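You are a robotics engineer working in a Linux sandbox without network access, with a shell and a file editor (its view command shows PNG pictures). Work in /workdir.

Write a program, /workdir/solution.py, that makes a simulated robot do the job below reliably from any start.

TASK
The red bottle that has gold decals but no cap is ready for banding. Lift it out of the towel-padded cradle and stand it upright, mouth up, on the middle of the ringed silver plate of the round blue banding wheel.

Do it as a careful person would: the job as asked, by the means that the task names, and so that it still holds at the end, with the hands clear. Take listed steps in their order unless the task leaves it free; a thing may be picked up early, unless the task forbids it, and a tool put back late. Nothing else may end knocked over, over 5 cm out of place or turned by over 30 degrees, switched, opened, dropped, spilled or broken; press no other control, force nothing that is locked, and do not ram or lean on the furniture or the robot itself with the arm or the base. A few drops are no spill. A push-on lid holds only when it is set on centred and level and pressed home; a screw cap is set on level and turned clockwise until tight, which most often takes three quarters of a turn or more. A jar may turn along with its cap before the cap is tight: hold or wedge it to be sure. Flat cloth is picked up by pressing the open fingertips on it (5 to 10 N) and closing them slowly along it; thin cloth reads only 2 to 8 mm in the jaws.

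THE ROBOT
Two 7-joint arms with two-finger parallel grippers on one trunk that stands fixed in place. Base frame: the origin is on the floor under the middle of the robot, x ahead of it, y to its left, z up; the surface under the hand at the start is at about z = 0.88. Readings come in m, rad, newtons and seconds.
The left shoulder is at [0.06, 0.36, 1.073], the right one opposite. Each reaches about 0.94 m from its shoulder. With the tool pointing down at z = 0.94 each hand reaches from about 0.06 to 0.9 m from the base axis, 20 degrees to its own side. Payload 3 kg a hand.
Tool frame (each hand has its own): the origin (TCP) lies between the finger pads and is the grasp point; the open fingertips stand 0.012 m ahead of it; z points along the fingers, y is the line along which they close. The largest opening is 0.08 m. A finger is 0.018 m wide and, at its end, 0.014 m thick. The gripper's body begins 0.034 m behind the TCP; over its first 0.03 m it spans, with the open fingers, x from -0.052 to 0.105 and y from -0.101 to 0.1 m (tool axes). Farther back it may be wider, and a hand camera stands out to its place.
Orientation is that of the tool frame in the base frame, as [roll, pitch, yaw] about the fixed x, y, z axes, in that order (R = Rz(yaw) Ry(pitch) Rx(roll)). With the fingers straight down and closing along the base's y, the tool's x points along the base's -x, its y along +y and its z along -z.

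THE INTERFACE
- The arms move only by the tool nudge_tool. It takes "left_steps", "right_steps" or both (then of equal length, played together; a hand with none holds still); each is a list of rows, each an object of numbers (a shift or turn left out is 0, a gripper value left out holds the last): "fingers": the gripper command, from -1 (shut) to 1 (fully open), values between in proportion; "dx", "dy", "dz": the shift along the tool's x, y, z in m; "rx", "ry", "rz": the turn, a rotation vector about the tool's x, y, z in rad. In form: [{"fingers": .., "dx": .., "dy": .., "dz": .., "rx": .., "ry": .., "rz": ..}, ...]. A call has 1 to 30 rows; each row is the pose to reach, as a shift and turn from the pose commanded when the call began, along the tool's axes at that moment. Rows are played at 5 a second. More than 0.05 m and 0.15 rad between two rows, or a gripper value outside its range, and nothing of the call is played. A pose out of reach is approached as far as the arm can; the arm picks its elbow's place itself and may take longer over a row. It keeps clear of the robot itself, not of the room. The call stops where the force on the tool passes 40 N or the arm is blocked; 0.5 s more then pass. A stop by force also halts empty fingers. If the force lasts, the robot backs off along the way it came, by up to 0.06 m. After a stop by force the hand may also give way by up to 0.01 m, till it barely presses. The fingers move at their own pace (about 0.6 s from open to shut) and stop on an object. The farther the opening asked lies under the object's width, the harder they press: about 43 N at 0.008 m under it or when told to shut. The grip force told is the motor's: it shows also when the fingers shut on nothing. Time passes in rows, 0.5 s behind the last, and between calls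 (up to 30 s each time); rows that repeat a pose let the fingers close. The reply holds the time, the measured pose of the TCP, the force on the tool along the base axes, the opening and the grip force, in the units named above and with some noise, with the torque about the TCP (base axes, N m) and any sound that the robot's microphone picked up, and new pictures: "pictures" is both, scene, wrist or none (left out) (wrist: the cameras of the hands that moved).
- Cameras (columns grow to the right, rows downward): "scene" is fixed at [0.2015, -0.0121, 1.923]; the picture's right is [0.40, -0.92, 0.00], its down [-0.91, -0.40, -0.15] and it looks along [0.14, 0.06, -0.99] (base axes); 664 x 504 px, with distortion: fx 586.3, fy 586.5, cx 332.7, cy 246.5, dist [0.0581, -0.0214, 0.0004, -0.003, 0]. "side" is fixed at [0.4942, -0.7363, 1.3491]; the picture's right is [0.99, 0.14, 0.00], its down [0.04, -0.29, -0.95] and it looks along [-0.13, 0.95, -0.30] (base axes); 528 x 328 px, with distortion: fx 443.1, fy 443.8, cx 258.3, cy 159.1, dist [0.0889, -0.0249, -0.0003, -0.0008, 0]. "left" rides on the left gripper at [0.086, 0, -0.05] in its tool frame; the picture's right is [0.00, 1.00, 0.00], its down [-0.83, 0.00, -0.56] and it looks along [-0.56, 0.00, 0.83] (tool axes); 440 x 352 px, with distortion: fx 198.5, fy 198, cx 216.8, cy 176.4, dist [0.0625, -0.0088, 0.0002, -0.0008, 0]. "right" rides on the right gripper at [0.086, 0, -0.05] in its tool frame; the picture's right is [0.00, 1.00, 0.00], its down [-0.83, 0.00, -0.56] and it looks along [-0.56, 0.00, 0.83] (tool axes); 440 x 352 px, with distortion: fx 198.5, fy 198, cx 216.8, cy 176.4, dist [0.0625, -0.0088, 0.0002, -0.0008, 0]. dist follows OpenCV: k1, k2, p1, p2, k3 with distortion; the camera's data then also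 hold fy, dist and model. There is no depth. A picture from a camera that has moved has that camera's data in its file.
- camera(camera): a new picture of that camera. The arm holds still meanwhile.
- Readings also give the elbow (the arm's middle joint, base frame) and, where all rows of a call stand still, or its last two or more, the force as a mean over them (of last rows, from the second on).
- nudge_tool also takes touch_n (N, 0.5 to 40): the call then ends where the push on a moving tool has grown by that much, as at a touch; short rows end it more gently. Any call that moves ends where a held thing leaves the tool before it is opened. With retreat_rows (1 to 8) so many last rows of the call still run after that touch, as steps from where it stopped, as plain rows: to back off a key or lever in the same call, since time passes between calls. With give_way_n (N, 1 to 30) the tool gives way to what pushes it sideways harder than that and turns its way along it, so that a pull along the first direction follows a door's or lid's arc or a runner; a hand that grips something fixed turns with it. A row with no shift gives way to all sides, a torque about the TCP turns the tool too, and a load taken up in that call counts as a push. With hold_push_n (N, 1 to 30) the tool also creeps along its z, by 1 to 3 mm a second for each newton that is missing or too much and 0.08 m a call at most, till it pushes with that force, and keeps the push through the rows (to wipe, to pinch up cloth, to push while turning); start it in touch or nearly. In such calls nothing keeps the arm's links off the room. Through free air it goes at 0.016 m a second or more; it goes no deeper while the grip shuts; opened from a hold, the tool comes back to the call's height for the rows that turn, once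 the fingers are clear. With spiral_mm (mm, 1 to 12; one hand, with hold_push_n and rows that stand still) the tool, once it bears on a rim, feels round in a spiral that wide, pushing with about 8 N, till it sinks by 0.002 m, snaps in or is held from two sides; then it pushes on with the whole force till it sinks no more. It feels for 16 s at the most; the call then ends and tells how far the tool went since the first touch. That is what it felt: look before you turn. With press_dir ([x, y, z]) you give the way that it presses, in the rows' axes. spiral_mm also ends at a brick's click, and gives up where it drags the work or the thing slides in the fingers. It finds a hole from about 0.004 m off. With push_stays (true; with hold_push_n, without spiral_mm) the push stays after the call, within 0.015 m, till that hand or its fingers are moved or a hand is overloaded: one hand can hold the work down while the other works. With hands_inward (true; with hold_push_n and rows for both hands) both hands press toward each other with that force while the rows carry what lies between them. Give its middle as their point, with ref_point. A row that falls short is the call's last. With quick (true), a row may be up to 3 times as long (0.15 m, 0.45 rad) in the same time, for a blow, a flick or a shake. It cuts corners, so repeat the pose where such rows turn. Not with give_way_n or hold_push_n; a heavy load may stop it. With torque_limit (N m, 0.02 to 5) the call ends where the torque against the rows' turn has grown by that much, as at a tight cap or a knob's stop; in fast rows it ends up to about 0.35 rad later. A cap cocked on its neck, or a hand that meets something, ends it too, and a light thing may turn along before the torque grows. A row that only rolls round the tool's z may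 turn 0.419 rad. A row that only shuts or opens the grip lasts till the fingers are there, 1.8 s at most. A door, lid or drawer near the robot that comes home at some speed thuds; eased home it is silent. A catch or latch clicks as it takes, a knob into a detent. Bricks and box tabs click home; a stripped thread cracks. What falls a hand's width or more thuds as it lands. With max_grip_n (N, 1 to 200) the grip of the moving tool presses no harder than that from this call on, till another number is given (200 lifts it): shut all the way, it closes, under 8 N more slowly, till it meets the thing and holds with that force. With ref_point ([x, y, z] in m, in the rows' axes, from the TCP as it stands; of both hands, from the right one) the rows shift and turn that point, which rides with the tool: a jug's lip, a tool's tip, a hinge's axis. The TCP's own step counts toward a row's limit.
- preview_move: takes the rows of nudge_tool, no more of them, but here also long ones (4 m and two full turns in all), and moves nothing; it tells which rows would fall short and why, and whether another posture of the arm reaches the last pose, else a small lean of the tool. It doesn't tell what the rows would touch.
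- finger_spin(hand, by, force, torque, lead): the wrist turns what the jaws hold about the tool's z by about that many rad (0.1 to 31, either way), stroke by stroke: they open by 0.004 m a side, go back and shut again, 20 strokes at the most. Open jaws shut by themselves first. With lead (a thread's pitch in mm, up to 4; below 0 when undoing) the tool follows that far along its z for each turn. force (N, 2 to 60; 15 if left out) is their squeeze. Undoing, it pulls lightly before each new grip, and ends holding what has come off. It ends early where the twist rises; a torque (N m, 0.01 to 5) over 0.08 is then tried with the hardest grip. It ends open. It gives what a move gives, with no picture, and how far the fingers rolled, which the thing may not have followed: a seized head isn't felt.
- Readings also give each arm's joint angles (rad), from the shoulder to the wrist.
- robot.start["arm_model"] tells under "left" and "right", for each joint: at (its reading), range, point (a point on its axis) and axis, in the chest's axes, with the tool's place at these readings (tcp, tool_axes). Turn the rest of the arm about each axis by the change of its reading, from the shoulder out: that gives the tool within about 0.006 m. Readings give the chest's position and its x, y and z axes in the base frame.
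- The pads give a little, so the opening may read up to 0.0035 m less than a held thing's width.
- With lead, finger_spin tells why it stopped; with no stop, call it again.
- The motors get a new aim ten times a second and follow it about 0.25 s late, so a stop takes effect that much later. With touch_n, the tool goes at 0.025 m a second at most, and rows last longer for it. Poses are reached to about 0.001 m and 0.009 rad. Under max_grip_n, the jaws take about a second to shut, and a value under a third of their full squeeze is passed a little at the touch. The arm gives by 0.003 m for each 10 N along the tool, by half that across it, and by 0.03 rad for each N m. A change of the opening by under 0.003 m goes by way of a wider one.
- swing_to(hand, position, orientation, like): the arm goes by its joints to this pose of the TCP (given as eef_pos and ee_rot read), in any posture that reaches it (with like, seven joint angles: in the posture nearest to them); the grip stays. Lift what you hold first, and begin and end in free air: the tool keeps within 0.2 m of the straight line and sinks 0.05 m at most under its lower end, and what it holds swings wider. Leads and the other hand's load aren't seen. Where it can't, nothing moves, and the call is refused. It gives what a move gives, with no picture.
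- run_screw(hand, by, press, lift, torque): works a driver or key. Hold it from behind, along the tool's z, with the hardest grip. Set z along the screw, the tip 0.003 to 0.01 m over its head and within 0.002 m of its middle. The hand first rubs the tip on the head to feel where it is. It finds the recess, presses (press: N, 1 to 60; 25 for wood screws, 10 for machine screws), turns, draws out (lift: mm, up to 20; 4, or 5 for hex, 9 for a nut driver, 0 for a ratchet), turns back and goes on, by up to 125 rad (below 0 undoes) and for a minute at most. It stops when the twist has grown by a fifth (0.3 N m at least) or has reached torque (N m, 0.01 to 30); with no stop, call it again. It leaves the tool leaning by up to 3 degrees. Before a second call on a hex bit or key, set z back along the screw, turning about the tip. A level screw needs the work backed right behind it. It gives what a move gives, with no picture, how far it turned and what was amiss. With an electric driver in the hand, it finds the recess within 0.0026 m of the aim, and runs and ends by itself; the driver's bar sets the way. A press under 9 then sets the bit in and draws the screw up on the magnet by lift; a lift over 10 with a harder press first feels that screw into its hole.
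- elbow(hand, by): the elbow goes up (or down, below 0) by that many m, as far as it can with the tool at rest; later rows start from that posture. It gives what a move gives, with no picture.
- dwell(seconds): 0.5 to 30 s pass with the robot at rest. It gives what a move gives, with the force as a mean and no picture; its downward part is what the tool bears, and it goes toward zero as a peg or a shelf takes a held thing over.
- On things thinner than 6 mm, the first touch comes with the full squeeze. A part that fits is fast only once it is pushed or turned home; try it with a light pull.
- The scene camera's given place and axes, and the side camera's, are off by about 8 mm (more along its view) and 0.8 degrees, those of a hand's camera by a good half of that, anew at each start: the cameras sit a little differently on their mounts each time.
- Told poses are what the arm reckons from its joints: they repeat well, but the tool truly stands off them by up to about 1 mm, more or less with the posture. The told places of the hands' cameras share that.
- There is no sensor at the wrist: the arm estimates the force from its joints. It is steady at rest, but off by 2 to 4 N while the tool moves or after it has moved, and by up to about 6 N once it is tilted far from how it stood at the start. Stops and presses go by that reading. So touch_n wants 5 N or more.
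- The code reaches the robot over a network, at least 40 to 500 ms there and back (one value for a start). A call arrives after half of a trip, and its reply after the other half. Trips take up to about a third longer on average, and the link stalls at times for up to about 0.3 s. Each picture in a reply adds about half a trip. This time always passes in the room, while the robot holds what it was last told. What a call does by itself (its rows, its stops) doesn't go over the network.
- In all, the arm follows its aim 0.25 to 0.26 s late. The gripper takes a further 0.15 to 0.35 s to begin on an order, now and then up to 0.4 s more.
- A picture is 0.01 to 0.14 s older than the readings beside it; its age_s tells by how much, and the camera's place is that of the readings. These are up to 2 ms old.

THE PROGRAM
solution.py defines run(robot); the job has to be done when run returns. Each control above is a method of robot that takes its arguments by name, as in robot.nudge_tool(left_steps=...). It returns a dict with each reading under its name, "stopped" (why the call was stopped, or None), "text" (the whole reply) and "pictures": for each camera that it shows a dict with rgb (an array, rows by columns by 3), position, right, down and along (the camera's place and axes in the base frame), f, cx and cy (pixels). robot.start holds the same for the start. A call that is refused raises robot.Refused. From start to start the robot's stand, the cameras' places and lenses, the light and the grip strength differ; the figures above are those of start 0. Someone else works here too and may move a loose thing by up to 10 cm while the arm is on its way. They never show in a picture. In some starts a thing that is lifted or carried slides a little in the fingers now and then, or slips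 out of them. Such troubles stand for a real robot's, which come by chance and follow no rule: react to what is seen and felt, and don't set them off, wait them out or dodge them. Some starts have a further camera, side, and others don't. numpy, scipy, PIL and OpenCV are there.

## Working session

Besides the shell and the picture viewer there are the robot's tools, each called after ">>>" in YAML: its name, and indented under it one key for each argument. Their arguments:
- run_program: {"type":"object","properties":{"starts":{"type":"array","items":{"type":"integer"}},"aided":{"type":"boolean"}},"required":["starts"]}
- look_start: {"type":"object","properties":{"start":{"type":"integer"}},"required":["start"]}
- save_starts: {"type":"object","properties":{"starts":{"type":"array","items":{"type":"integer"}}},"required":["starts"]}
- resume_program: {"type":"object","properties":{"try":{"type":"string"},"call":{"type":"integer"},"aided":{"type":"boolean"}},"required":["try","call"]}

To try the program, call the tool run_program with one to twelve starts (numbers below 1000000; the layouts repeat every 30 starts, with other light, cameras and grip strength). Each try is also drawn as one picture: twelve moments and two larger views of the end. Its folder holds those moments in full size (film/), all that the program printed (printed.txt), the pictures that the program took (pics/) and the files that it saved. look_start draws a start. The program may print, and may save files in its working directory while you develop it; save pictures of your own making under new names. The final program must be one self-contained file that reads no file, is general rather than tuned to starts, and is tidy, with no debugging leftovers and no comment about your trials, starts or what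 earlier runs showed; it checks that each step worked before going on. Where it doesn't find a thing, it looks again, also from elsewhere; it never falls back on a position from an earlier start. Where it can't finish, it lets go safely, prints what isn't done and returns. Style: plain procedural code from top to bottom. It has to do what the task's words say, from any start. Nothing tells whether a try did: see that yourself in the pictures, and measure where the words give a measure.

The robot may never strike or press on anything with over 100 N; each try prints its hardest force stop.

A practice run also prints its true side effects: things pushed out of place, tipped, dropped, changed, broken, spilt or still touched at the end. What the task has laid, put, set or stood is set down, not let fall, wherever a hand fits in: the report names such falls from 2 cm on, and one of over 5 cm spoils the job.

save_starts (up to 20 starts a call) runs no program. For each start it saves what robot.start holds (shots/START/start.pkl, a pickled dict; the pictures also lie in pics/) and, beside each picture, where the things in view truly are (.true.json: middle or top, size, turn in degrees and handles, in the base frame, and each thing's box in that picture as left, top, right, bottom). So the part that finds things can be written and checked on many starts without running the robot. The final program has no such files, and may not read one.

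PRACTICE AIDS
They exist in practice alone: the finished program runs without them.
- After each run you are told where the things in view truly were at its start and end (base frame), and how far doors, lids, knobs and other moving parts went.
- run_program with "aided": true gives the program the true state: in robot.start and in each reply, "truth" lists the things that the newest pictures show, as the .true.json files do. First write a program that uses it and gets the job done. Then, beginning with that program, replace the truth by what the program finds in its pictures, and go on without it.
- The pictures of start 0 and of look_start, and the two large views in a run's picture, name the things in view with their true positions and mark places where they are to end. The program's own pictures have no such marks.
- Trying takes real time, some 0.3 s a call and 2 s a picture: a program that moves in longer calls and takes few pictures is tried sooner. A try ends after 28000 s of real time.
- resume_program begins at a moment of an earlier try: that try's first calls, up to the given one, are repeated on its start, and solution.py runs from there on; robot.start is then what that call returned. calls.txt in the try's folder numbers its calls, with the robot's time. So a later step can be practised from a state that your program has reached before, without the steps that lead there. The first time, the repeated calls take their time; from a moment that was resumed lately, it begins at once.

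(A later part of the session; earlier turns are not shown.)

>>> run_program:
  starts: [20,21,22,23,24,25,26,27,28,29]
  aided: true

```text
start 20: the program ran to its end; ended at 63 s after 42 calls; force stops 0; side effects: none; picture: runs/012_start20/film.png
truly, at the start (base frame, m): decorated bottle middle [0.426, -0.107, 0.97], turned -65.0 degrees; banding wheel top [0.5, 0.25, 0.943], turned -90.0 degrees; lid middle [0.525, 0.515, 1.09], turned -90.0 degrees; seal decal middle [0.598, -0.184, 0.936], its own corners [[0.575, -0.178, 0.937], [0.592, -0.207, 0.936], [0.621, -0.19, 0.937], [0.604, -0.161, 0.936]], 100% lying open; seal decal middle [0.65, -0.16, 0.936], its own corners [[0.63, -0.146, 0.936], [0.636, -0.18, 0.936], [0.67, -0.174, 0.937], [0.664, -0.14, 0.936]], 100% lying open; seal decal middle [0.652, -0.105, 0.936], its own corners [[0.64, -0.085, 0.937], [0.631, -0.118, 0.937], [0.664, -0.126, 0.936], [0.673, -0.093, 0.936]], 100% lying open; band decal middle [0.597, -0.06, 0.936], its own corners [[0.577, 0.027, 0.937], [0.581, -0.149, 0.937], [0.617, -0.148, 0.937], [0.613, 0.028, 0.937]], 100% lying open; banding wheel plate middle [0.5, 0.25, 0.938], turned to -0.0 degrees (shut 0.0, open 360.0); white tray liner middle [0.678, -0.078, 0.937], its own corners [[0.534, 0.057, 0.945], [0.534, -0.213, 0.946], [0.823, -0.213, 0.936], [0.823, 0.057, 0.936]], 100% lying open; seal decal middle [0.71, -0.189, 0.936], its own corners [[0.695, -0.17, 0.937], [0.691, -0.204, 0.936], [0.725, -0.208, 0.937], [0.729, -0.174, 0.937]], 100% lying open; pink tub middle [0.64, -0.178, 0.906], turned -101.0 degrees; decal tray middle [0.691, -0.078, 0.938], turned -90.0 degrees; name decal middle [0.645, -0.01, 0.936], its own corners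 [[0.626, -0.054, 0.936], [0.658, -0.056, 0.937], [0.664, 0.034, 0.936], [0.632, 0.036, 0.936]], 100% lying open; drinking flask middle [0.525, 0.515, 0.989], turned -90.0 degrees; seal decal middle [0.76, -0.188, 0.936], its own corners [[0.741, -0.174, 0.937], [0.746, -0.208, 0.936], [0.779, -0.202, 0.937], [0.774, -0.169, 0.936]], 100% lying open; grey tub middle [0.676, -0.034, 0.906], turned -90.0 degrees
truly, at the end (base frame, m): decorated bottle middle [0.5, 0.249, 1.045], turned -11.0 degrees; banding wheel top [0.5, 0.25, 0.943], turned -90.0 degrees; banding wheel plate middle [0.5, 0.25, 0.938], turned to 0.4 degrees (shut 0.0, open 360.0); banding wheel middle [0.5, 0.25, 0.9], turned -90.0 degrees; lid middle [0.525, 0.515, 1.09], turned -90.0 degrees; large rubber squeegee middle [0.499, 0.099, 0.883], turned -76.0 degrees; lid middle [0.635, 0.575, 1.083], turned -90.0 degrees; drinking flask middle [0.525, 0.515, 0.989], turned -90.0 degrees; bottle swab middle [0.506, 0.399, 0.886], turned 15.0 degrees; blue towel middle [0.355, -0.097, 0.914], its own corners [[0.403, -0.034, 0.905], [0.405, -0.162, 0.914], [0.402, -0.155, 0.923], [0.395, -0.025, 0.911]], 51% lying open; lid middle [0.73, 0.59, 1.083], turned -50.0 degrees; wipe sachet middle [0.569, 0.456, 0.882]; name decal middle [0.645, -0.01, 0.936], its own corners [[0.626, -0.054, 0.936], [0.658, -0.056, 0.937], [0.664, 0.034, 0.936], [0.632, 0.036, 0.936]], 100% lying open; water bottle middle [0.635, 0.575, 0.984], turned -90.0 degrees; band decal middle [0.597, -0.06, 0.936], its own corners [[0.577, 0.027, 0.937], [0.581, -0.149, 0.937], [0.617, -0.148, 0.937], [0.613, 0.028, 0.937]], 100% lying open; grey tub middle [0.676, -0.034, 0.906], turned -90.0 degrees
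truly, parts that move: banding wheel plate turns from 0 (shut) to 360 (open) degrees: -0 at the start, -0.4 to 0.4 on the way, 0.4 at the end
Done: the bottle stands upright on the middle of the banding wheel.

start 21: the program ran to its end; ended at 78 s after 44 calls; force stops 0; side effects: none; picture: runs/012_start21/film.png
truly, at the start (base frame, m): decorated bottle middle [0.476, -0.107, 0.97], turned -65.0 degrees; banding wheel top [0.55, 0.25, 0.943], turned -90.0 degrees; seal decal middle [0.648, -0.184, 0.936], its own corners [[0.625, -0.178, 0.937], [0.642, -0.207, 0.936], [0.671, -0.19, 0.937], [0.654, -0.161, 0.936]], 100% lying open; lid middle [0.575, 0.515, 1.09], turned -90.0 degrees; seal decal middle [0.7, -0.16, 0.936], its own corners [[0.68, -0.146, 0.936], [0.686, -0.18, 0.936], [0.72, -0.174, 0.937], [0.714, -0.14, 0.936]], 100% lying open; seal decal middle [0.702, -0.105, 0.936], its own corners [[0.69, -0.085, 0.937], [0.681, -0.118, 0.937], [0.714, -0.126, 0.936], [0.723, -0.093, 0.936]], 100% lying open; band decal middle [0.647, -0.06, 0.936], its own corners [[0.627, 0.027, 0.937], [0.631, -0.149, 0.937], [0.667, -0.148, 0.937], [0.663, 0.028, 0.937]], 100% lying open; banding wheel plate middle [0.55, 0.25, 0.938], turned to -0.0 degrees (shut 0.0, open 360.0); pink tub middle [0.69, -0.178, 0.906], turned -101.0 degrees; seal decal middle [0.76, -0.189, 0.936], its own corners [[0.745, -0.17, 0.937], [0.741, -0.204, 0.936], [0.775, -0.208, 0.937], [0.779, -0.174, 0.937]], 100% lying open; band decal sheet middle [0.565, -0.339, 0.923], its own corners [[0.449, -0.233, 0.922], [0.433, -0.422, 0.923], [0.682, -0.444, 0.923], [0.698, -0.255, 0.923]], 100% lying open; white tray liner middle [0.728, -0.078, 0.937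], its own corners [[0.584, 0.057, 0.945], [0.584, -0.213, 0.946], [0.873, -0.213, 0.936], [0.873, 0.057, 0.936]], 100% lying open; band decal sheet middle [0.566, -0.346, 0.922], its own corners [[0.444, -0.248, 0.922], [0.438, -0.438, 0.923], [0.688, -0.444, 0.923], [0.693, -0.255, 0.923]], 100% lying open; decal tray middle [0.741, -0.078, 0.938], turned -90.0 degrees; black tray middle [0.608, -0.356, 0.917], turned -90.0 degrees; stripe decal sheet middle [0.675, -0.358, 0.922], its own corners [[0.589, -0.25, 0.922], [0.601, -0.475, 0.922], [0.761, -0.466, 0.922], [0.749, -0.242, 0.922]], 100% lying open
truly, at the end (base frame, m): decorated bottle middle [0.55, 0.254, 1.045], turned -12.0 degrees; banding wheel top [0.55, 0.25, 0.943], turned -91.0 degrees; banding wheel plate middle [0.55, 0.25, 0.938], turned to -1.1 degrees (shut 0.0, open 360.0); banding wheel middle [0.55, 0.25, 0.9], turned -90.0 degrees; lid middle [0.575, 0.515, 1.09], turned -90.0 degrees; large rubber squeegee middle [0.549, 0.099, 0.883], turned -76.0 degrees; lid middle [0.685, 0.575, 1.083], turned -90.0 degrees; drinking flask middle [0.575, 0.515, 0.989], turned -90.0 degrees; bottle swab middle [0.556, 0.399, 0.886], turned 15.0 degrees; blue towel middle [0.405, -0.097, 0.914], its own corners [[0.453, -0.034, 0.905], [0.455, -0.162, 0.914], [0.452, -0.155, 0.923], [0.445, -0.025, 0.911]], 51% lying open; wipe sachet middle [0.619, 0.456, 0.882]; lid middle [0.78, 0.59, 1.083], turned -50.0 degrees; name decal middle [0.695, -0.01, 0.936], its own corners [[0.676, -0.054, 0.936], [0.708, -0.056, 0.937], [0.714, 0.034, 0.936], [0.682, 0.036, 0.936]], 100% lying open; band decal middle [0.647, -0.06, 0.936], its own corners [[0.627, 0.027, 0.937], [0.631, -0.149, 0.937], [0.667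, -0.148, 0.937], [0.663, 0.028, 0.937]], 100% lying open; water bottle middle [0.685, 0.575, 0.984], turned -90.0 degrees; grey tub middle [0.726, -0.034, 0.906], turned -90.0 degrees
truly, parts that move: banding wheel plate turns from 0 (shut) to 360 (open) degrees: -0 at the start, -1.1 to -0 on the way, -1.1 at the end
Done: the bottle stands upright on the middle of the banding wheel.

start 22: the program ran to its end; ended at 65 s after 43 calls; force stops 0; side effects: none; picture: runs/012_start22/film.png
truly, at the start (base frame, m): decorated bottle middle [0.426, -0.107, 0.97], turned -65.0 degrees; banding wheel top [0.5, 0.25, 0.943], turned -90.0 degrees; lid middle [0.525, 0.515, 1.09], turned -90.0 degrees; lid middle [0.635, 0.575, 1.083], turned -90.0 degrees; drinking flask middle [0.525, 0.515, 0.989], turned -90.0 degrees; seal decal middle [0.598, -0.184, 0.936], its own corners [[0.575, -0.178, 0.937], [0.592, -0.207, 0.936], [0.621, -0.19, 0.937], [0.604, -0.161, 0.936]], 100% lying open; seal decal middle [0.65, -0.16, 0.936], its own corners [[0.63, -0.146, 0.936], [0.636, -0.18, 0.936], [0.67, -0.174, 0.937], [0.664, -0.14, 0.936]], 100% lying open; seal decal middle [0.71, -0.189, 0.936], its own corners [[0.695, -0.17, 0.937], [0.691, -0.204, 0.936], [0.725, -0.208, 0.937], [0.729, -0.174, 0.937]], 100% lying open; seal decal middle [0.652, -0.105, 0.936], its own corners [[0.64, -0.085, 0.937], [0.631, -0.118, 0.937], [0.664, -0.126, 0.936], [0.673, -0.093, 0.936]], 100% lying open; pink tub middle [0.64, -0.178, 0.906], turned -101.0 degrees; banding wheel plate middle [0.5, 0.25, 0.938], turned to -0.0 degrees (shut 0.0, open 360.0); seal decal middle [0.76, -0.188, 0.936], its own corners [[0.741, -0.174, 0.937], [0.746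, -0.208, 0.936], [0.779, -0.202, 0.937], [0.774, -0.169, 0.936]], 100% lying open; white tray liner middle [0.678, -0.078, 0.937], its own corners [[0.534, 0.057, 0.945], [0.534, -0.213, 0.946], [0.823, -0.213, 0.936], [0.823, 0.057, 0.936]], 100% lying open; band decal middle [0.597, -0.06, 0.936], its own corners [[0.577, 0.027, 0.937], [0.581, -0.149, 0.937], [0.617, -0.148, 0.937], [0.613, 0.028, 0.937]], 100% lying open; lid middle [0.73, 0.59, 1.083], turned -50.0 degrees; decal tray middle [0.691, -0.078, 0.938], turned -90.0 degrees
truly, at the end (base frame, m): decorated bottle middle [0.5, 0.25, 1.045], turned -10.0 degrees; banding wheel top [0.5, 0.25, 0.943], turned -90.0 degrees; banding wheel plate middle [0.5, 0.25, 0.938], turned to -0.3 degrees (shut 0.0, open 360.0); banding wheel middle [0.5, 0.25, 0.9], turned -90.0 degrees; lid middle [0.525, 0.515, 1.09], turned -90.0 degrees; large rubber squeegee middle [0.499, 0.099, 0.883], turned -76.0 degrees; lid middle [0.635, 0.575, 1.083], turned -90.0 degrees; drinking flask middle [0.525, 0.515, 0.989], turned -90.0 degrees; bottle swab middle [0.506, 0.399, 0.886], turned 15.0 degrees; blue towel middle [0.355, -0.097, 0.914], its own corners [[0.403, -0.034, 0.905], [0.405, -0.162, 0.914], [0.402, -0.155, 0.923], [0.395, -0.025, 0.911]], 51% lying open; lid middle [0.73, 0.59, 1.083], turned -50.0 degrees; wipe sachet middle [0.569, 0.456, 0.882]; name decal middle [0.645, -0.01, 0.936], its own corners [[0.626, -0.054, 0.936], [0.658, -0.056, 0.937], [0.664, 0.034, 0.936], [0.632, 0.036, 0.936]], 100% lying open; water bottle middle [0.635, 0.575, 0.984], turned -90.0 degrees; band decal middle [0.597, -0.06, 0.936], its own corners [[0.577, 0.027, 0.937], [0.581, -0.149, 0.937], [0.617, -0.148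, 0.937], [0.613, 0.028, 0.937]], 100% lying open; grey tub middle [0.676, -0.034, 0.906], turned -90.0 degrees
truly, parts that move: banding wheel plate turns from 0 (shut) to 360 (open) degrees: -0 at the start, -1.4 to -0 on the way, -0.3 at the end
Done: the bottle stands upright on the middle of the banding wheel.

start 23: the program ran to its end; ended at 87 s after 60 calls; force stops 0; side effects: none; picture: runs/012_start23/film.png
truly, at the start (base frame, m): decorated bottle middle [0.476, -0.107, 0.97], turned -65.0 degrees; banding wheel top [0.55, 0.25, 0.943], turned -90.0 degrees; lid middle [0.575, 0.515, 1.09], turned -90.0 degrees; banding wheel plate middle [0.55, 0.25, 0.938], turned to -0.0 degrees (shut 0.0, open 360.0); band decal middle [0.647, -0.06, 0.936], its own corners [[0.627, 0.027, 0.937], [0.631, -0.149, 0.937], [0.667, -0.148, 0.937], [0.663, 0.028, 0.937]], 100% lying open; seal decal middle [0.648, -0.184, 0.936], its own corners [[0.625, -0.178, 0.937], [0.642, -0.207, 0.936], [0.671, -0.19, 0.937], [0.654, -0.161, 0.936]], 100% lying open; drinking flask middle [0.575, 0.515, 0.989], turned -90.0 degrees; banding wheel middle [0.55, 0.25, 0.9], turned -90.0 degrees; seal decal middle [0.702, -0.105, 0.936], its own corners [[0.69, -0.085, 0.937], [0.681, -0.118, 0.937], [0.714, -0.126, 0.936], [0.723, -0.093, 0.936]], 100% lying open; blue towel middle [0.405, -0.097, 0.914], its own corners [[0.453, -0.034, 0.905], [0.455, -0.162, 0.914], [0.452, -0.155, 0.923], [0.445, -0.025, 0.911]], 51% lying open; seal decal middle [0.7, -0.16, 0.936], its own corners [[0.68, -0.146, 0.936], [0.686, -0.18, 0.936], [0.72, -0.174, 0.937], [0.714, -0.14, 0.936]], 100% lying open; name decal middle [0.695, -0.01, 0.936],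 its own corners [[0.676, -0.054, 0.936], [0.708, -0.056, 0.937], [0.714, 0.034, 0.936], [0.682, 0.036, 0.936]], 100% lying open; white tray liner middle [0.728, -0.078, 0.937], its own corners [[0.584, 0.057, 0.945], [0.584, -0.213, 0.946], [0.873, -0.213, 0.936], [0.873, 0.057, 0.936]], 100% lying open; pink tub middle [0.69, -0.178, 0.906], turned -101.0 degrees; decal tray middle [0.741, -0.078, 0.938], turned -90.0 degrees; lid middle [0.685, 0.575, 1.083], turned -90.0 degrees
truly, at the end (base frame, m): decorated bottle middle [0.552, 0.247, 1.045], turned -10.0 degrees; banding wheel top [0.55, 0.25, 0.943], turned -90.0 degrees; banding wheel plate middle [0.55, 0.25, 0.938], turned to -0.0 degrees (shut 0.0, open 360.0); banding wheel middle [0.55, 0.25, 0.9], turned -90.0 degrees; lid middle [0.575, 0.515, 1.09], turned -90.0 degrees; large rubber squeegee middle [0.549, 0.099, 0.883], turned -76.0 degrees; lid middle [0.685, 0.575, 1.083], turned -90.0 degrees; drinking flask middle [0.575, 0.515, 0.989], turned -90.0 degrees; bottle swab middle [0.556, 0.399, 0.886], turned 15.0 degrees; blue towel middle [0.405, -0.097, 0.914], its own corners [[0.453, -0.034, 0.905], [0.455, -0.162, 0.914], [0.452, -0.155, 0.923], [0.445, -0.025, 0.911]], 51% lying open; lid middle [0.78, 0.59, 1.083], turned -50.0 degrees; wipe sachet middle [0.619, 0.456, 0.882]; name decal middle [0.695, -0.01, 0.936], its own corners [[0.676, -0.054, 0.936], [0.708, -0.056, 0.937], [0.714, 0.034, 0.936], [0.682, 0.036, 0.936]], 100% lying open; band decal middle [0.647, -0.06, 0.936], its own corners [[0.627, 0.027, 0.937], [0.631, -0.149, 0.937], [0.667, -0.148, 0.937], [0.663, 0.028, 0.937]], 100% lying open; water bottle middle [0.685, 0.575, 0.984], turned -90.0 degrees; grey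 tub middle [0.726, -0.034, 0.906], turned -90.0 degrees
truly, parts that move: banding wheel plate turns from 0 (shut) to 360 (open) degrees: -0 at the start, -0.8 to -0 on the way, -0 at the end
Setback: the plate's rings do not show.
Done: the bottle stands upright on the middle of the banding wheel.

start 24: the program ran to its end; ended at 69 s after 42 calls; force stops 0; side effects: none; picture: runs/012_start24/film.png
truly, at the start (base frame, m): decorated bottle middle [0.426, -0.107, 0.97], turned -65.0 degrees; banding wheel top [0.5, 0.25, 0.943], turned -90.0 degrees; lid middle [0.525, 0.515, 1.09], turned -90.0 degrees; lid middle [0.635, 0.575, 1.083], turned -90.0 degrees; seal decal middle [0.598, -0.184, 0.936], its own corners [[0.575, -0.178, 0.937], [0.592, -0.207, 0.936], [0.621, -0.19, 0.937], [0.604, -0.161, 0.936]], 100% lying open; band decal middle [0.597, -0.06, 0.936], its own corners [[0.577, 0.028, 0.937], [0.581, -0.148, 0.937], [0.617, -0.147, 0.937], [0.613, 0.028, 0.937]], 100% lying open; drinking flask middle [0.525, 0.515, 0.989], turned -90.0 degrees; seal decal middle [0.65, -0.16, 0.936], its own corners [[0.63, -0.146, 0.936], [0.636, -0.18, 0.936], [0.67, -0.174, 0.937], [0.664, -0.14, 0.936]], 100% lying open; seal decal middle [0.652, -0.105, 0.936], its own corners [[0.64, -0.084, 0.937], [0.631, -0.117, 0.937], [0.664, -0.126, 0.936], [0.673, -0.093, 0.936]], 100% lying open; lid middle [0.73, 0.59, 1.083], turned -50.0 degrees; white tray liner middle [0.678, -0.078, 0.937], its own corners [[0.534, 0.057, 0.945], [0.534, -0.213, 0.946], [0.823, -0.213, 0.936], [0.823, 0.057, 0.936]], 100% lying open; pink tub middle [0.64, -0.177, 0.906], turned -101.0 degrees; name decal middle [0.645, -0.01, 0.936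], its own corners [[0.626, -0.054, 0.936], [0.658, -0.056, 0.937], [0.664, 0.034, 0.936], [0.632, 0.036, 0.936]], 100% lying open; decal tray middle [0.691, -0.078, 0.938], turned -90.0 degrees; water bottle middle [0.635, 0.575, 0.984], turned -90.0 degrees; seal decal middle [0.71, -0.189, 0.936], its own corners [[0.695, -0.17, 0.937], [0.691, -0.204, 0.936], [0.725, -0.208, 0.937], [0.729, -0.174, 0.937]], 100% lying open
truly, at the end (base frame, m): decorated bottle middle [0.5, 0.252, 1.045], turned -10.0 degrees; banding wheel top [0.5, 0.25, 0.943], turned -89.0 degrees; banding wheel plate middle [0.5, 0.25, 0.938], turned to 0.7 degrees (shut 0.0, open 360.0); banding wheel middle [0.5, 0.25, 0.9], turned -90.0 degrees; lid middle [0.525, 0.515, 1.09], turned -90.0 degrees; large rubber squeegee middle [0.499, 0.099, 0.883], turned -76.0 degrees; lid middle [0.635, 0.575, 1.083], turned -90.0 degrees; drinking flask middle [0.525, 0.515, 0.989], turned -90.0 degrees; bottle swab middle [0.506, 0.399, 0.886], turned 15.0 degrees; blue towel middle [0.355, -0.097, 0.914], its own corners [[0.403, -0.034, 0.905], [0.405, -0.162, 0.914], [0.402, -0.155, 0.923], [0.395, -0.025, 0.911]], 51% lying open; lid middle [0.73, 0.59, 1.083], turned -50.0 degrees; wipe sachet middle [0.569, 0.456, 0.882]; name decal middle [0.645, -0.01, 0.936], its own corners [[0.626, -0.054, 0.936], [0.658, -0.056, 0.937], [0.664, 0.034, 0.936], [0.632, 0.036, 0.936]], 100% lying open; water bottle middle [0.635, 0.575, 0.984], turned -90.0 degrees; band decal middle [0.597, -0.06, 0.936], its own corners [[0.577, 0.028, 0.937], [0.581, -0.148, 0.937], [0.617, -0.147, 0.937], [0.613, 0.028, 0.937]], 100% lying open; grey tub middle [0.676, -0.034, 0.906], turned -90.0 degrees
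truly, parts that move: banding wheel plate turns from 0 (shut) to 360 (open) degrees: -0 at the start, -0.6 to 0.7 on the way, 0.7 at the end
Done: the bottle stands upright on the middle of the banding wheel.

start 25: the program ran to its end; ended at 66 s after 43 calls; force stops 0; side effects: none; picture: runs/012_start25/film.png
truly, at the start (base frame, m): decorated bottle middle [0.476, -0.107, 0.97], turned -65.0 degrees; banding wheel top [0.55, 0.25, 0.943], turned -90.0 degrees; lid middle [0.575, 0.515, 1.09], turned -90.0 degrees; banding wheel plate middle [0.55, 0.25, 0.938], turned to -0.0 degrees (shut 0.0, open 360.0); banding wheel middle [0.55, 0.25, 0.9], turned -90.0 degrees; drinking flask middle [0.575, 0.515, 0.989], turned -90.0 degrees; seal decal middle [0.648, -0.184, 0.936], its own corners [[0.625, -0.178, 0.937], [0.642, -0.207, 0.936], [0.671, -0.19, 0.937], [0.654, -0.161, 0.936]], 100% lying open; seal decal middle [0.7, -0.16, 0.936], its own corners [[0.68, -0.146, 0.936], [0.686, -0.18, 0.936], [0.72, -0.174, 0.937], [0.714, -0.14, 0.936]], 100% lying open; bottle swab middle [0.556, 0.399, 0.886], turned 15.0 degrees; band decal middle [0.647, -0.06, 0.936], its own corners [[0.627, 0.028, 0.937], [0.631, -0.148, 0.937], [0.667, -0.147, 0.937], [0.663, 0.028, 0.937]], 100% lying open; seal decal middle [0.702, -0.105, 0.936], its own corners [[0.69, -0.084, 0.937], [0.681, -0.117, 0.937], [0.714, -0.126, 0.936], [0.723, -0.093, 0.936]], 100% lying open; large rubber squeegee middle [0.549, 0.099, 0.883], turned -76.0 degrees; pink tub middle [0.69, -0.177, 0.906], turned -101.0 degrees; lid middle [0.685, 0.575, 1.083], turned -90.0 degrees; band decal sheet middle [0.566, -0.339, 0.923], its own corners [[0.449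, -0.233, 0.922], [0.433, -0.422, 0.923], [0.682, -0.444, 0.923], [0.698, -0.255, 0.923]], 100% lying open; seal decal middle [0.76, -0.189, 0.936], its own corners [[0.745, -0.17, 0.937], [0.741, -0.204, 0.936], [0.775, -0.208, 0.937], [0.779, -0.174, 0.937]], 100% lying open
truly, at the end (base frame, m): decorated bottle middle [0.551, 0.249, 1.045], turned -18.0 degrees; banding wheel top [0.55, 0.25, 0.943], turned -90.0 degrees; banding wheel plate middle [0.55, 0.25, 0.938], turned to 0.1 degrees (shut 0.0, open 360.0); banding wheel middle [0.55, 0.25, 0.9], turned -90.0 degrees; lid middle [0.575, 0.515, 1.09], turned -90.0 degrees; large rubber squeegee middle [0.549, 0.099, 0.883], turned -76.0 degrees; lid middle [0.685, 0.575, 1.083], turned -90.0 degrees; drinking flask middle [0.575, 0.515, 0.989], turned -90.0 degrees; bottle swab middle [0.556, 0.399, 0.886], turned 15.0 degrees; blue towel middle [0.405, -0.097, 0.914], its own corners [[0.453, -0.034, 0.905], [0.455, -0.162, 0.914], [0.452, -0.155, 0.923], [0.445, -0.025, 0.911]], 51% lying open; lid middle [0.78, 0.59, 1.083], turned -50.0 degrees; wipe sachet middle [0.619, 0.456, 0.882]; name decal middle [0.695, -0.01, 0.936], its own corners [[0.676, -0.054, 0.936], [0.708, -0.056, 0.937], [0.714, 0.034, 0.936], [0.682, 0.036, 0.936]], 100% lying open; band decal middle [0.647, -0.06, 0.936], its own corners [[0.627, 0.028, 0.937], [0.631, -0.148, 0.937], [0.667, -0.147, 0.937], [0.663, 0.028, 0.937]], 100% lying open; water bottle middle [0.685, 0.575, 0.984], turned -90.0 degrees; grey tub middle [0.726, -0.034, 0.906], turned -90.0 degrees
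truly, parts that move: banding wheel plate turns from 0 (shut) to 360 (open) degrees: -0 at the start, -0.1 to 0.1 on the way, 0.1 at the end
Done: the bottle stands upright on the middle of the banding wheel.

start 26: the program ran to its end; ended at 61 s after 43 calls; force stops 0; side effects: none; picture: runs/012_start26/film.png
truly, at the start (base frame, m): decorated bottle middle [0.426, -0.107, 0.97], turned -65.0 degrees; banding wheel top [0.5, 0.25, 0.943], turned -90.0 degrees; lid middle [0.525, 0.515, 1.09], turned -90.0 degrees; band decal middle [0.597, -0.06, 0.936], its own corners [[0.577, 0.027, 0.937], [0.581, -0.149, 0.937], [0.617, -0.148, 0.937], [0.613, 0.028, 0.937]], 100% lying open; seal decal middle [0.598, -0.184, 0.936], its own corners [[0.575, -0.178, 0.937], [0.592, -0.207, 0.936], [0.621, -0.19, 0.937], [0.604, -0.161, 0.936]], 100% lying open; lid middle [0.635, 0.575, 1.083], turned -90.0 degrees; blue towel middle [0.355, -0.097, 0.914], its own corners [[0.403, -0.034, 0.905], [0.405, -0.162, 0.914], [0.402, -0.155, 0.923], [0.395, -0.025, 0.911]], 51% lying open; drinking flask middle [0.525, 0.515, 0.989], turned -90.0 degrees; seal decal middle [0.652, -0.105, 0.936], its own corners [[0.64, -0.085, 0.937], [0.631, -0.118, 0.937], [0.664, -0.126, 0.936], [0.673, -0.093, 0.936]], 100% lying open; seal decal middle [0.65, -0.16, 0.936], its own corners [[0.63, -0.146, 0.936], [0.636, -0.18, 0.936], [0.67, -0.174, 0.937], [0.664, -0.14, 0.936]], 100% lying open; name decal middle [0.645, -0.01, 0.936], its own corners [[0.626, -0.054, 0.936], [0.658, -0.056, 0.937], [0.664, 0.034, 0.936], [0.632, 0.036, 0.936]], 100% lying open; banding wheel plate middle [0.5, 0.25, 0.938], turned to -0.0 degrees (shut 0.0, open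 360.0); white tray liner middle [0.678, -0.078, 0.937], its own corners [[0.534, 0.057, 0.945], [0.534, -0.213, 0.946], [0.823, -0.213, 0.936], [0.823, 0.057, 0.936]], 100% lying open; pink tub middle [0.64, -0.178, 0.906], turned -101.0 degrees; decal tray middle [0.691, -0.078, 0.938], turned -90.0 degrees; grey tub middle [0.676, -0.034, 0.906], turned -90.0 degrees
truly, at the end (base frame, m): decorated bottle middle [0.5, 0.251, 1.045], turned -11.0 degrees; banding wheel top [0.5, 0.25, 0.943], turned -90.0 degrees; banding wheel plate middle [0.5, 0.25, 0.938], turned to 0.1 degrees (shut 0.0, open 360.0); banding wheel middle [0.5, 0.25, 0.9], turned -90.0 degrees; lid middle [0.525, 0.515, 1.09], turned -90.0 degrees; large rubber squeegee middle [0.499, 0.099, 0.883], turned -76.0 degrees; lid middle [0.635, 0.575, 1.083], turned -90.0 degrees; drinking flask middle [0.525, 0.515, 0.989], turned -90.0 degrees; bottle swab middle [0.506, 0.399, 0.886], turned 15.0 degrees; blue towel middle [0.355, -0.097, 0.914], its own corners [[0.403, -0.034, 0.905], [0.405, -0.162, 0.914], [0.402, -0.155, 0.923], [0.395, -0.025, 0.911]], 51% lying open; lid middle [0.73, 0.59, 1.083], turned -50.0 degrees; wipe sachet middle [0.569, 0.456, 0.882]; name decal middle [0.645, -0.01, 0.936], its own corners [[0.626, -0.054, 0.936], [0.658, -0.056, 0.937], [0.664, 0.034, 0.936], [0.632, 0.036, 0.936]], 100% lying open; band decal middle [0.597, -0.06, 0.936], its own corners [[0.577, 0.027, 0.937], [0.581, -0.149, 0.937], [0.617, -0.148, 0.937], [0.613, 0.028, 0.937]], 100% lying open; water bottle middle [0.635, 0.575, 0.984], turned -90.0 degrees; grey tub middle [0.676, -0.034, 0.906], turned -90.0 degrees
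truly, parts that move: banding wheel plate turns from 0 (shut) to 360 (open) degrees: -0 at the start, -0.2 to 0.1 on the way, 0.1 at the end
Done: the bottle stands upright on the middle of the banding wheel.

start 27: the program ran to its end; ended at 58 s after 42 calls; force stops 0; side effects: none; picture: runs/012_start27/film.png
truly, at the start (base frame, m): decorated bottle middle [0.476, -0.107, 0.97], turned -65.0 degrees; banding wheel top [0.55, 0.25, 0.943], turned -90.0 degrees; lid middle [0.575, 0.515, 1.09], turned -90.0 degrees; lid middle [0.685, 0.575, 1.083], turned -90.0 degrees; drinking flask middle [0.575, 0.515, 0.989], turned -90.0 degrees; banding wheel plate middle [0.55, 0.25, 0.938], turned to -0.0 degrees (shut 0.0, open 360.0); seal decal middle [0.648, -0.184, 0.936], its own corners [[0.625, -0.178, 0.937], [0.642, -0.207, 0.936], [0.671, -0.19, 0.937], [0.654, -0.161, 0.936]], 100% lying open; band decal middle [0.647, -0.06, 0.936], its own corners [[0.627, 0.027, 0.937], [0.631, -0.149, 0.937], [0.667, -0.148, 0.937], [0.663, 0.028, 0.937]], 100% lying open; seal decal middle [0.7, -0.16, 0.936], its own corners [[0.68, -0.146, 0.936], [0.686, -0.18, 0.936], [0.72, -0.174, 0.937], [0.714, -0.14, 0.936]], 100% lying open; seal decal middle [0.702, -0.105, 0.936], its own corners [[0.69, -0.085, 0.937], [0.681, -0.118, 0.937], [0.714, -0.126, 0.936], [0.723, -0.093, 0.936]], 100% lying open; lid middle [0.78, 0.59, 1.083], turned -50.0 degrees; white tray liner middle [0.728, -0.078, 0.937], its own corners [[0.584, 0.057, 0.945], [0.584, -0.213, 0.946], [0.873, -0.213, 0.936], [0.873, 0.057, 0.936]], 100% lying open; bottle swab middle [0.556, 0.399, 0.886], turned 15.0 degrees; pink tub middle [0.69, -0.178, 0.906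], turned -101.0 degrees; name decal middle [0.695, -0.01, 0.936], its own corners [[0.676, -0.054, 0.936], [0.708, -0.056, 0.937], [0.714, 0.034, 0.936], [0.682, 0.036, 0.936]], 100% lying open; water bottle middle [0.685, 0.575, 0.984], turned -90.0 degrees
truly, at the end (base frame, m): decorated bottle middle [0.55, 0.247, 1.045], turned -17.0 degrees; banding wheel top [0.55, 0.25, 0.943], turned -93.0 degrees; banding wheel plate middle [0.55, 0.25, 0.938], turned to -3.4 degrees (shut 0.0, open 360.0); banding wheel middle [0.55, 0.25, 0.9], turned -90.0 degrees; lid middle [0.575, 0.515, 1.09], turned -90.0 degrees; large rubber squeegee middle [0.549, 0.099, 0.883], turned -76.0 degrees; lid middle [0.685, 0.575, 1.083], turned -90.0 degrees; drinking flask middle [0.575, 0.515, 0.989], turned -90.0 degrees; bottle swab middle [0.556, 0.399, 0.886], turned 15.0 degrees; blue towel middle [0.405, -0.097, 0.914], its own corners [[0.453, -0.034, 0.905], [0.455, -0.162, 0.914], [0.452, -0.155, 0.923], [0.445, -0.025, 0.911]], 51% lying open; lid middle [0.78, 0.59, 1.083], turned -50.0 degrees; wipe sachet middle [0.619, 0.456, 0.882]; name decal middle [0.695, -0.01, 0.936], its own corners [[0.676, -0.054, 0.936], [0.708, -0.056, 0.937], [0.714, 0.034, 0.936], [0.682, 0.036, 0.936]], 100% lying open; band decal middle [0.647, -0.06, 0.936], its own corners [[0.627, 0.027, 0.937], [0.631, -0.149, 0.937], [0.667, -0.148, 0.937], [0.663, 0.028, 0.937]], 100% lying open; water bottle middle [0.685, 0.575, 0.984], turned -90.0 degrees; grey tub middle [0.726, -0.034, 0.906], turned -90.0 degrees
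truly, parts that move: banding wheel plate turns from 0 (shut) to 360 (open) degrees: -0 at the start, -3.4 to -0 on the way, -3.4 at the end
Done: the bottle stands upright on the middle of the banding wheel.

start 28: the program ran to its end; ended at 63 s after 45 calls; force stops 0; side effects: none; picture: runs/012_start28/film.png
truly, at the start (base frame, m): decorated bottle middle [0.476, -0.107, 0.97], turned -65.0 degrees; banding wheel top [0.55, 0.25, 0.943], turned -90.0 degrees; lid middle [0.575, 0.515, 1.09], turned -90.0 degrees; blue towel middle [0.405, -0.097, 0.914], its own corners [[0.453, -0.033, 0.905], [0.455, -0.162, 0.914], [0.452, -0.154, 0.923], [0.445, -0.025, 0.911]], 51% lying open; lid middle [0.685, 0.575, 1.083], turned -90.0 degrees; band decal middle [0.647, -0.06, 0.936], its own corners [[0.627, 0.028, 0.937], [0.631, -0.148, 0.937], [0.667, -0.147, 0.937], [0.663, 0.028, 0.937]], 100% lying open; seal decal middle [0.648, -0.184, 0.936], its own corners [[0.625, -0.178, 0.937], [0.642, -0.207, 0.936], [0.671, -0.19, 0.937], [0.654, -0.161, 0.936]], 100% lying open; drinking flask middle [0.575, 0.515, 0.989], turned -90.0 degrees; banding wheel plate middle [0.55, 0.25, 0.938], turned to -0.0 degrees (shut 0.0, open 360.0); seal decal middle [0.702, -0.105, 0.936], its own corners [[0.69, -0.084, 0.937], [0.681, -0.117, 0.937], [0.714, -0.126, 0.936], [0.723, -0.093, 0.936]], 100% lying open; small rubber squeegee middle [0.427, -0.227, 0.883], turned -180.0 degrees; name decal middle [0.695, -0.01, 0.936], its own corners [[0.676, -0.054, 0.936], [0.708, -0.056, 0.937], [0.714, 0.034, 0.936], [0.682, 0.036, 0.936]], 100% lying open; seal decal middle [0.7, -0.16, 0.936], its own corners [[0.68, -0.146, 0.936],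 [0.686, -0.18, 0.936], [0.72, -0.174, 0.937], [0.714, -0.14, 0.936]], 100% lying open; white tray liner middle [0.728, -0.078, 0.937], its own corners [[0.584, 0.057, 0.945], [0.584, -0.213, 0.946], [0.873, -0.213, 0.936], [0.873, 0.057, 0.936]], 100% lying open; pink tub middle [0.69, -0.177, 0.906], turned -101.0 degrees; lid middle [0.78, 0.59, 1.083], turned -50.0 degrees
truly, at the end (base frame, m): decorated bottle middle [0.55, 0.25, 1.045], turned -19.0 degrees; banding wheel top [0.55, 0.25, 0.943], turned -90.0 degrees; banding wheel plate middle [0.55, 0.25, 0.938], turned to -0.2 degrees (shut 0.0, open 360.0); banding wheel middle [0.55, 0.25, 0.9], turned -90.0 degrees; lid middle [0.575, 0.515, 1.09], turned -90.0 degrees; large rubber squeegee middle [0.549, 0.099, 0.883], turned -76.0 degrees; lid middle [0.685, 0.575, 1.083], turned -90.0 degrees; drinking flask middle [0.575, 0.515, 0.989], turned -90.0 degrees; bottle swab middle [0.556, 0.399, 0.886], turned 15.0 degrees; blue towel middle [0.405, -0.097, 0.914], its own corners [[0.453, -0.034, 0.905], [0.455, -0.162, 0.914], [0.452, -0.155, 0.923], [0.445, -0.025, 0.911]], 51% lying open; lid middle [0.78, 0.59, 1.083], turned -50.0 degrees; wipe sachet middle [0.619, 0.456, 0.882]; name decal middle [0.695, -0.01, 0.936], its own corners [[0.676, -0.054, 0.936], [0.708, -0.056, 0.937], [0.714, 0.034, 0.936], [0.682, 0.036, 0.936]], 100% lying open; water bottle middle [0.685, 0.575, 0.984], turned -90.0 degrees; band decal middle [0.647, -0.06, 0.936], its own corners [[0.627, 0.028, 0.937], [0.631, -0.148, 0.937], [0.667, -0.147, 0.937], [0.663, 0.028, 0.937]], 100% lying open; grey tub middle [0.726, -0.034, 0.906], turned -90.0 degrees
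truly, parts that move: banding wheel plate turns from 0 (shut) to 360 (open) degrees: -0 at the start, -1.1 to -0 on the way, -0.2 at the end
Done: the bottle stands upright on the middle of the banding wheel.

start 29: the program ran to its end; ended at 61 s after 44 calls; force stops 0; side effects: none; picture: runs/012_start29/film.png
truly, at the start (base frame, m): decorated bottle middle [0.476, -0.107, 0.97], turned -65.0 degrees; banding wheel top [0.55, 0.25, 0.943], turned -90.0 degrees; banding wheel plate middle [0.55, 0.25, 0.938], turned to -0.0 degrees (shut 0.0, open 360.0); lid middle [0.575, 0.515, 1.09], turned -90.0 degrees; banding wheel middle [0.55, 0.25, 0.9], turned -90.0 degrees; drinking flask middle [0.575, 0.515, 0.989], turned -90.0 degrees; blue towel middle [0.405, -0.097, 0.914], its own corners [[0.453, -0.033, 0.905], [0.455, -0.162, 0.914], [0.452, -0.154, 0.923], [0.445, -0.025, 0.911]], 51% lying open; bottle swab middle [0.556, 0.399, 0.886], turned 15.0 degrees; large rubber squeegee middle [0.549, 0.099, 0.883], turned -76.0 degrees; lid middle [0.685, 0.575, 1.083], turned -90.0 degrees; seal decal middle [0.648, -0.184, 0.936], its own corners [[0.625, -0.178, 0.937], [0.642, -0.207, 0.936], [0.671, -0.19, 0.937], [0.654, -0.161, 0.936]], 100% lying open; band decal middle [0.647, -0.06, 0.936], its own corners [[0.627, 0.028, 0.937], [0.631, -0.148, 0.937], [0.667, -0.147, 0.937], [0.663, 0.028, 0.937]], 100% lying open; wipe sachet middle [0.619, 0.456, 0.882]; small rubber squeegee middle [0.427, -0.227, 0.883], turned -180.0 degrees; band decal sheet middle [0.566, -0.339, 0.923], its own corners [[0.449, -0.233, 0.922], [0.433, -0.422, 0.923], [0.682, -0.444, 0.923], [0.698, -0.255, 0.923]], 100% lying open; seal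 decal middle [0.7, -0.16, 0.936], its own corners [[0.68, -0.146, 0.936], [0.686, -0.18, 0.936], [0.72, -0.174, 0.937], [0.714, -0.14, 0.936]], 100% lying open
truly, at the end (base frame, m): decorated bottle middle [0.549, 0.25, 1.045], turned -12.0 degrees; banding wheel top [0.55, 0.25, 0.943], turned -89.0 degrees; banding wheel plate middle [0.55, 0.25, 0.938], turned to 0.6 degrees (shut 0.0, open 360.0); banding wheel middle [0.55, 0.25, 0.9], turned -90.0 degrees; lid middle [0.575, 0.515, 1.09], turned -90.0 degrees; large rubber squeegee middle [0.549, 0.099, 0.883], turned -76.0 degrees; lid middle [0.685, 0.575, 1.083], turned -90.0 degrees; drinking flask middle [0.575, 0.515, 0.989], turned -90.0 degrees; bottle swab middle [0.556, 0.399, 0.886], turned 15.0 degrees; blue towel middle [0.405, -0.097, 0.914], its own corners [[0.453, -0.034, 0.905], [0.455, -0.162, 0.914], [0.452, -0.155, 0.923], [0.445, -0.025, 0.911]], 51% lying open; lid middle [0.78, 0.59, 1.083], turned -50.0 degrees; wipe sachet middle [0.619, 0.456, 0.882]; name decal middle [0.695, -0.01, 0.936], its own corners [[0.676, -0.054, 0.936], [0.708, -0.056, 0.937], [0.714, 0.034, 0.936], [0.682, 0.036, 0.936]], 100% lying open; band decal middle [0.647, -0.06, 0.936], its own corners [[0.627, 0.028, 0.937], [0.631, -0.148, 0.937], [0.667, -0.147, 0.937], [0.663, 0.028, 0.937]], 100% lying open; water bottle middle [0.685, 0.575, 0.984], turned -90.0 degrees; grey tub middle [0.726, -0.034, 0.906], turned -90.0 degrees
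truly, parts that move: banding wheel plate turns from 0 (shut) to 360 (open) degrees: -0 at the start, -0.5 to 0.6 on the way, 0.6 at the end
Done: the bottle stands upright on the middle of the banding wheel.
```

```bash
cd /workdir && for s in 20 21 22 23 24 25 26 27 28 29; do echo "== $s"; grep -E "measure_plate ->" runs/012_start$s/log.txt | cut -c1-100; grep -E "mounts" runs/012_start$s/log.txt | tail -1; grep -E "held" runs/012_start$s/log.txt | tail -1; tail -1 runs/012_start$s/log.txt; done; echo; head -32 runs/012_start23/log.txt | sed -e 's/ W\[[^]]*\]//' -e 's/ r \[[^]]*\]//' -e 's/ B\[.*//' | cut -c1-150
```

```text
== 20
    measure_plate -> {middle=[0.5009 0.2504 0.9414]}
    mounts {'right': [4.9, -0.0, 5.0, -3.3, -2.9, -0.9], 'left': [2.0, 4.4, 2.5, -4.2, 0.1, 0.1]}
    held {middle=[0.0111 0.0004 0.0071] axis=[ 1.     -0.0054  0.0084]} foot [0.5012 0.2503 0.945 ]
    fit_bottle -> {middle=[0.5032 0.2486 1.0347] axis=[ 0.0003 -0.0113  0.9999] matched=0.7222}
== 21
    measure_plate -> {middle=[0.5492 0.2511 0.9421]}
    mounts {'right': [-0.4, 0.9, 2.7, 1.3, -8.6, -1.2], 'left': [1.1, 0.0, -3.0, 2.7, 0.9, 0.1]}
    held {middle=[0.0127 0.0001 0.0025] axis=[0.999  0.0064 0.0438]} foot [0.5485 0.251  0.9428]
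    fit_bottle -> {middle=[0.5499 0.2543 1.0329] axis=[0.0046 0.0048 1.    ] matched=0.6861}
== 22
    measure_plate -> {middle=[0.5001 0.2507 0.9428]}
    mounts {'right': [-0.0, 3.5, 2.5, 1.1, -11.1, 0.1], 'left': [0.9, -3.5, -2.5, 4.8, 0.8, -0.1]}
    held {middle=[0.0105 0.0004 0.0054] axis=[ 1.     -0.0065  0.0023]} foot [0.5    0.2514 0.9439]
    fit_bottle -> {middle=[0.5015 0.2492 1.034 ] axis=[ 0.0026 -0.0062  1.    ] matched=0.75}
== 23
    measure_plate -> {middle=[0.5501 0.2489 0.9443]}
    mounts {'right': [-1.8, -0.5, 1.0, -3.3, -9.7, 0.5], 'left': [2.5, -2.7, -8.0, 13.7, -4.6, -0.1]}
    held {middle=[ 0.0161 -0.0001  0.0054] axis=[0.9998 0.0101 0.0165]} foot [0.5498 0.2496 0.9461]
    fit_bottle -> {middle=[0.5516 0.2464 1.0351] axis=[-0.0018 -0.0271  0.9996] matched=0.5806}
== 24
    measure_plate -> {middle=[0.5    0.2519 0.9426]}
    mounts {'right': [6.3, 0.1, -0.4, 3.6, -2.1, -3.3], 'left': [-0.7, 1.5, -6.8, 3.1, -3.2, 0.1]}
    held {middle=[0.0101 0.0003 0.0053] axis=[1.     0.004  0.0039]} foot [0.4995 0.2513 0.9437]
    fit_bottle -> {middle=[0.5013 0.2523 1.0336] axis=[0.0052 0.0037 1.    ] matched=0.7389}
== 25
    measure_plate -> {middle=[0.5509 0.2496 0.9407]}
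    mounts {'right': [5.6, -3.0, 2.3, -5.2, -3.8, 2.6], 'left': [5.7, 2.8, -8.0, -1.6, 8.1, 0.1]}
    held {middle=[0.0006 0.0003 0.0052] axis=[ 0.9999 -0.0013  0.0109]} foot [0.5499 0.2494 0.9418]
    fit_bottle -> {middle=[0.5525 0.2465 1.0333] axis=[-0.0061 -0.0057  1.    ] matched=0.7278}
== 26
    measure_plate -> {middle=[0.5    0.2509 0.9396]}
    mounts {'right': [5.3, -2.4, -10.9, -1.4, -6.1, -2.4], 'left': [4.5, 0.0, -4.5, 1.1, 5.2, -0.1]}
    held {middle=[0.0082 0.0003 0.0054] axis=[ 0.9998 -0.003   0.021 ]} foot [0.4993 0.2507 0.941 ]
    fit_bottle -> {middle=[0.5003 0.2506 1.0326] axis=[ 0.0073 -0.0013  1.    ] matched=0.725}
== 27
    measure_plate -> {middle=[0.5507 0.2496 0.9454]}
    mounts {'right': [2.8, 2.7, -2.7, -4.5, 1.7, -1.1], 'left': [-1.9, 2.4, -3.8, 6.1, -5.4, 0.1]}
    held {middle=[ 0.0159 -0.0008  0.0064] axis=[ 0.9999  0.0084 -0.0137]} foot [0.5501 0.2505 0.9494]
    fit_bottle -> {middle=[0.5517 0.2462 1.0324] axis=[ 0.0073 -0.0025  1.    ] matched=0.6306}
== 28
    measure_plate -> {middle=[0.55   0.2507 0.9415]}
    mounts {'right': [-2.3, 1.7, 6.0, -8.1, -12.4, -2.9], 'left': [0.6, 0.9, -1.9, -1.7, 0.1, -0.0]}
    held {middle=[ 0.0109 -0.0001  0.005 ] axis=[1.     0.0009 0.0009]} foot [0.5493 0.2512 0.9447]
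    fit_bottle -> {middle=[0.5503 0.2475 1.0332] axis=[ 0.0029 -0.0051  1.    ] matched=0.7528}
== 29
    measure_plate -> {middle=[0.55   0.2505 0.9438]}
    mounts {'right': [-0.6, -0.2, -3.1, -0.5, -8.3, 0.1], 'left': [-2.5, 3.8, -10.9, 6.1, -7.2, 0.2]}
    held {middle=[ 0.0118 -0.0007  0.0055] axis=[ 0.9999  0.0103 -0.0001]} foot [0.5503 0.2519 0.9452]
    fit_bottle -> {middle=[0.551  0.247  1.0328] axis=[ 0.0032 -0.0043  1.    ] matched=0.6972}

start 
## measure_plate
1 camera left 
    spot_rings -> [0.562 0.244 0.94 ]
2 4.1 nudge l 16 p [0.5749, 0.2845, 1.1802] 
3 camera left 
4 8.1 nudge l 16 p [0.451, 0.2445, 1.179] 
5 camera left 
6 12.3 nudge l 17 p [0.5715, 0.2017, 1.1815] 
7 camera left 
8 14.5 nudge l 7 p [0.5615, 0.4006, 1.2455] 
9 camera left 
    spot_plate -> [0.554 0.258 0.94 ]
    spot_plate -> [0.5552 0.2469 0.9457]
    spot_plate -> [0.549 0.244 0.94 ]
## clear_hand
10 16.7 nudge r 1 p [0.5359, -0.0942, 1.2139] F [2.3, 1.1, 1.4] w 0.0799 0.0 
11 19.3 dwell r 0 p [0.5359, -0.0942, 1.2139] F [1.5, 1.2, 1.6] w 0.0799 0.1 
## measure_plate
12 camera left 
13 camera scene 
    spot_rings -> [0.542 0.264 0.94 ]
14 24.6 nudge l 20 p [0.557, 0.3345, 1.2006] 
15 27.0 nudge l 9 p [0.5555, 0.3046, 1.1802] 
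16 camera left 
17 31.0 nudge l 16 p [0.4307, 0.2638, 1.1783] 
18 camera left 
19 35.2 nudge l 17 p [0.5517, 0.2227, 1.1803] 
20 camera left 
21 37.4 nudge l 7 p [0.5425, 0.4197, 1.2451] 
22 camera left 
    spot_plate -> [0.5541 0.2569 0.9367]
```

```bash
cd /workdir && cat dev/data.py dev/mp.py
```

```text
import sys,pickle,glob,re; sys.path.insert(0,'dev')
import numpy as np
np.set_printoptions(precision=1,suppress=True,linewidth=220)
import see
from see import *
def load(folder):
    P=pickle.load(open(folder+'/pics.pkl','rb')); M={k:np.zeros(6) for k in('left','right','scene','side')}
    return [prepared(p,M[p['cam']]) for p in P],M
def tw(P):
    return np.array([x for x in P[0]['truth'] if x['name']=='banding wheel' and 'top' in x][0]['top'])
def tb(p):
    return np.array([x for x in p['truth'] if x['name']=='decorated bottle'][0]['centre'])
RUNS=sorted(glob.glob('runs/006_*')+glob.glob('runs/008_*')+glob.glob('runs/010_*'))
def three(P):
    L=[p for p in P if p['cam']=='left']
    k=[i for i,p in enumerate(L) if p['along'][2]<-0.99][0]
    return L[k-1:k+2],L[k+2:]
import sys,glob,cv2,numpy as np
# usage: out cols scale files...
out=sys.argv[1]; cols=int(sys.argv[2]); sc=float(sys.argv[3]); ims=[]
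for f in sys.argv[4:]:
    im=cv2.imread(f); im=cv2.resize(im,None,fx=sc,fy=sc,interpolation=cv2.INTER_CUBIC if sc>1 else cv2.INTER_AREA)
    cv2.putText(im,f.split('/')[1][-10:]+' '+f.split('/')[-1][:-4],(5,18),0,0.55,(0,255,255),2); ims.append(im)
h=max(i.shape[0] for i in ims); w=max(i.shape[1] for i in ims)
rows=(len(ims)+cols-1)//cols
M=np.zeros((rows*h,cols*w,3),np.uint8)
for k,i in enumerate(ims):
    M[(k//cols)*h:(k//cols)*h+i.shape[0],(k%cols)*w:(k%cols)*w+i.shape[1]]=i
cv2.imwrite(out,M)
```

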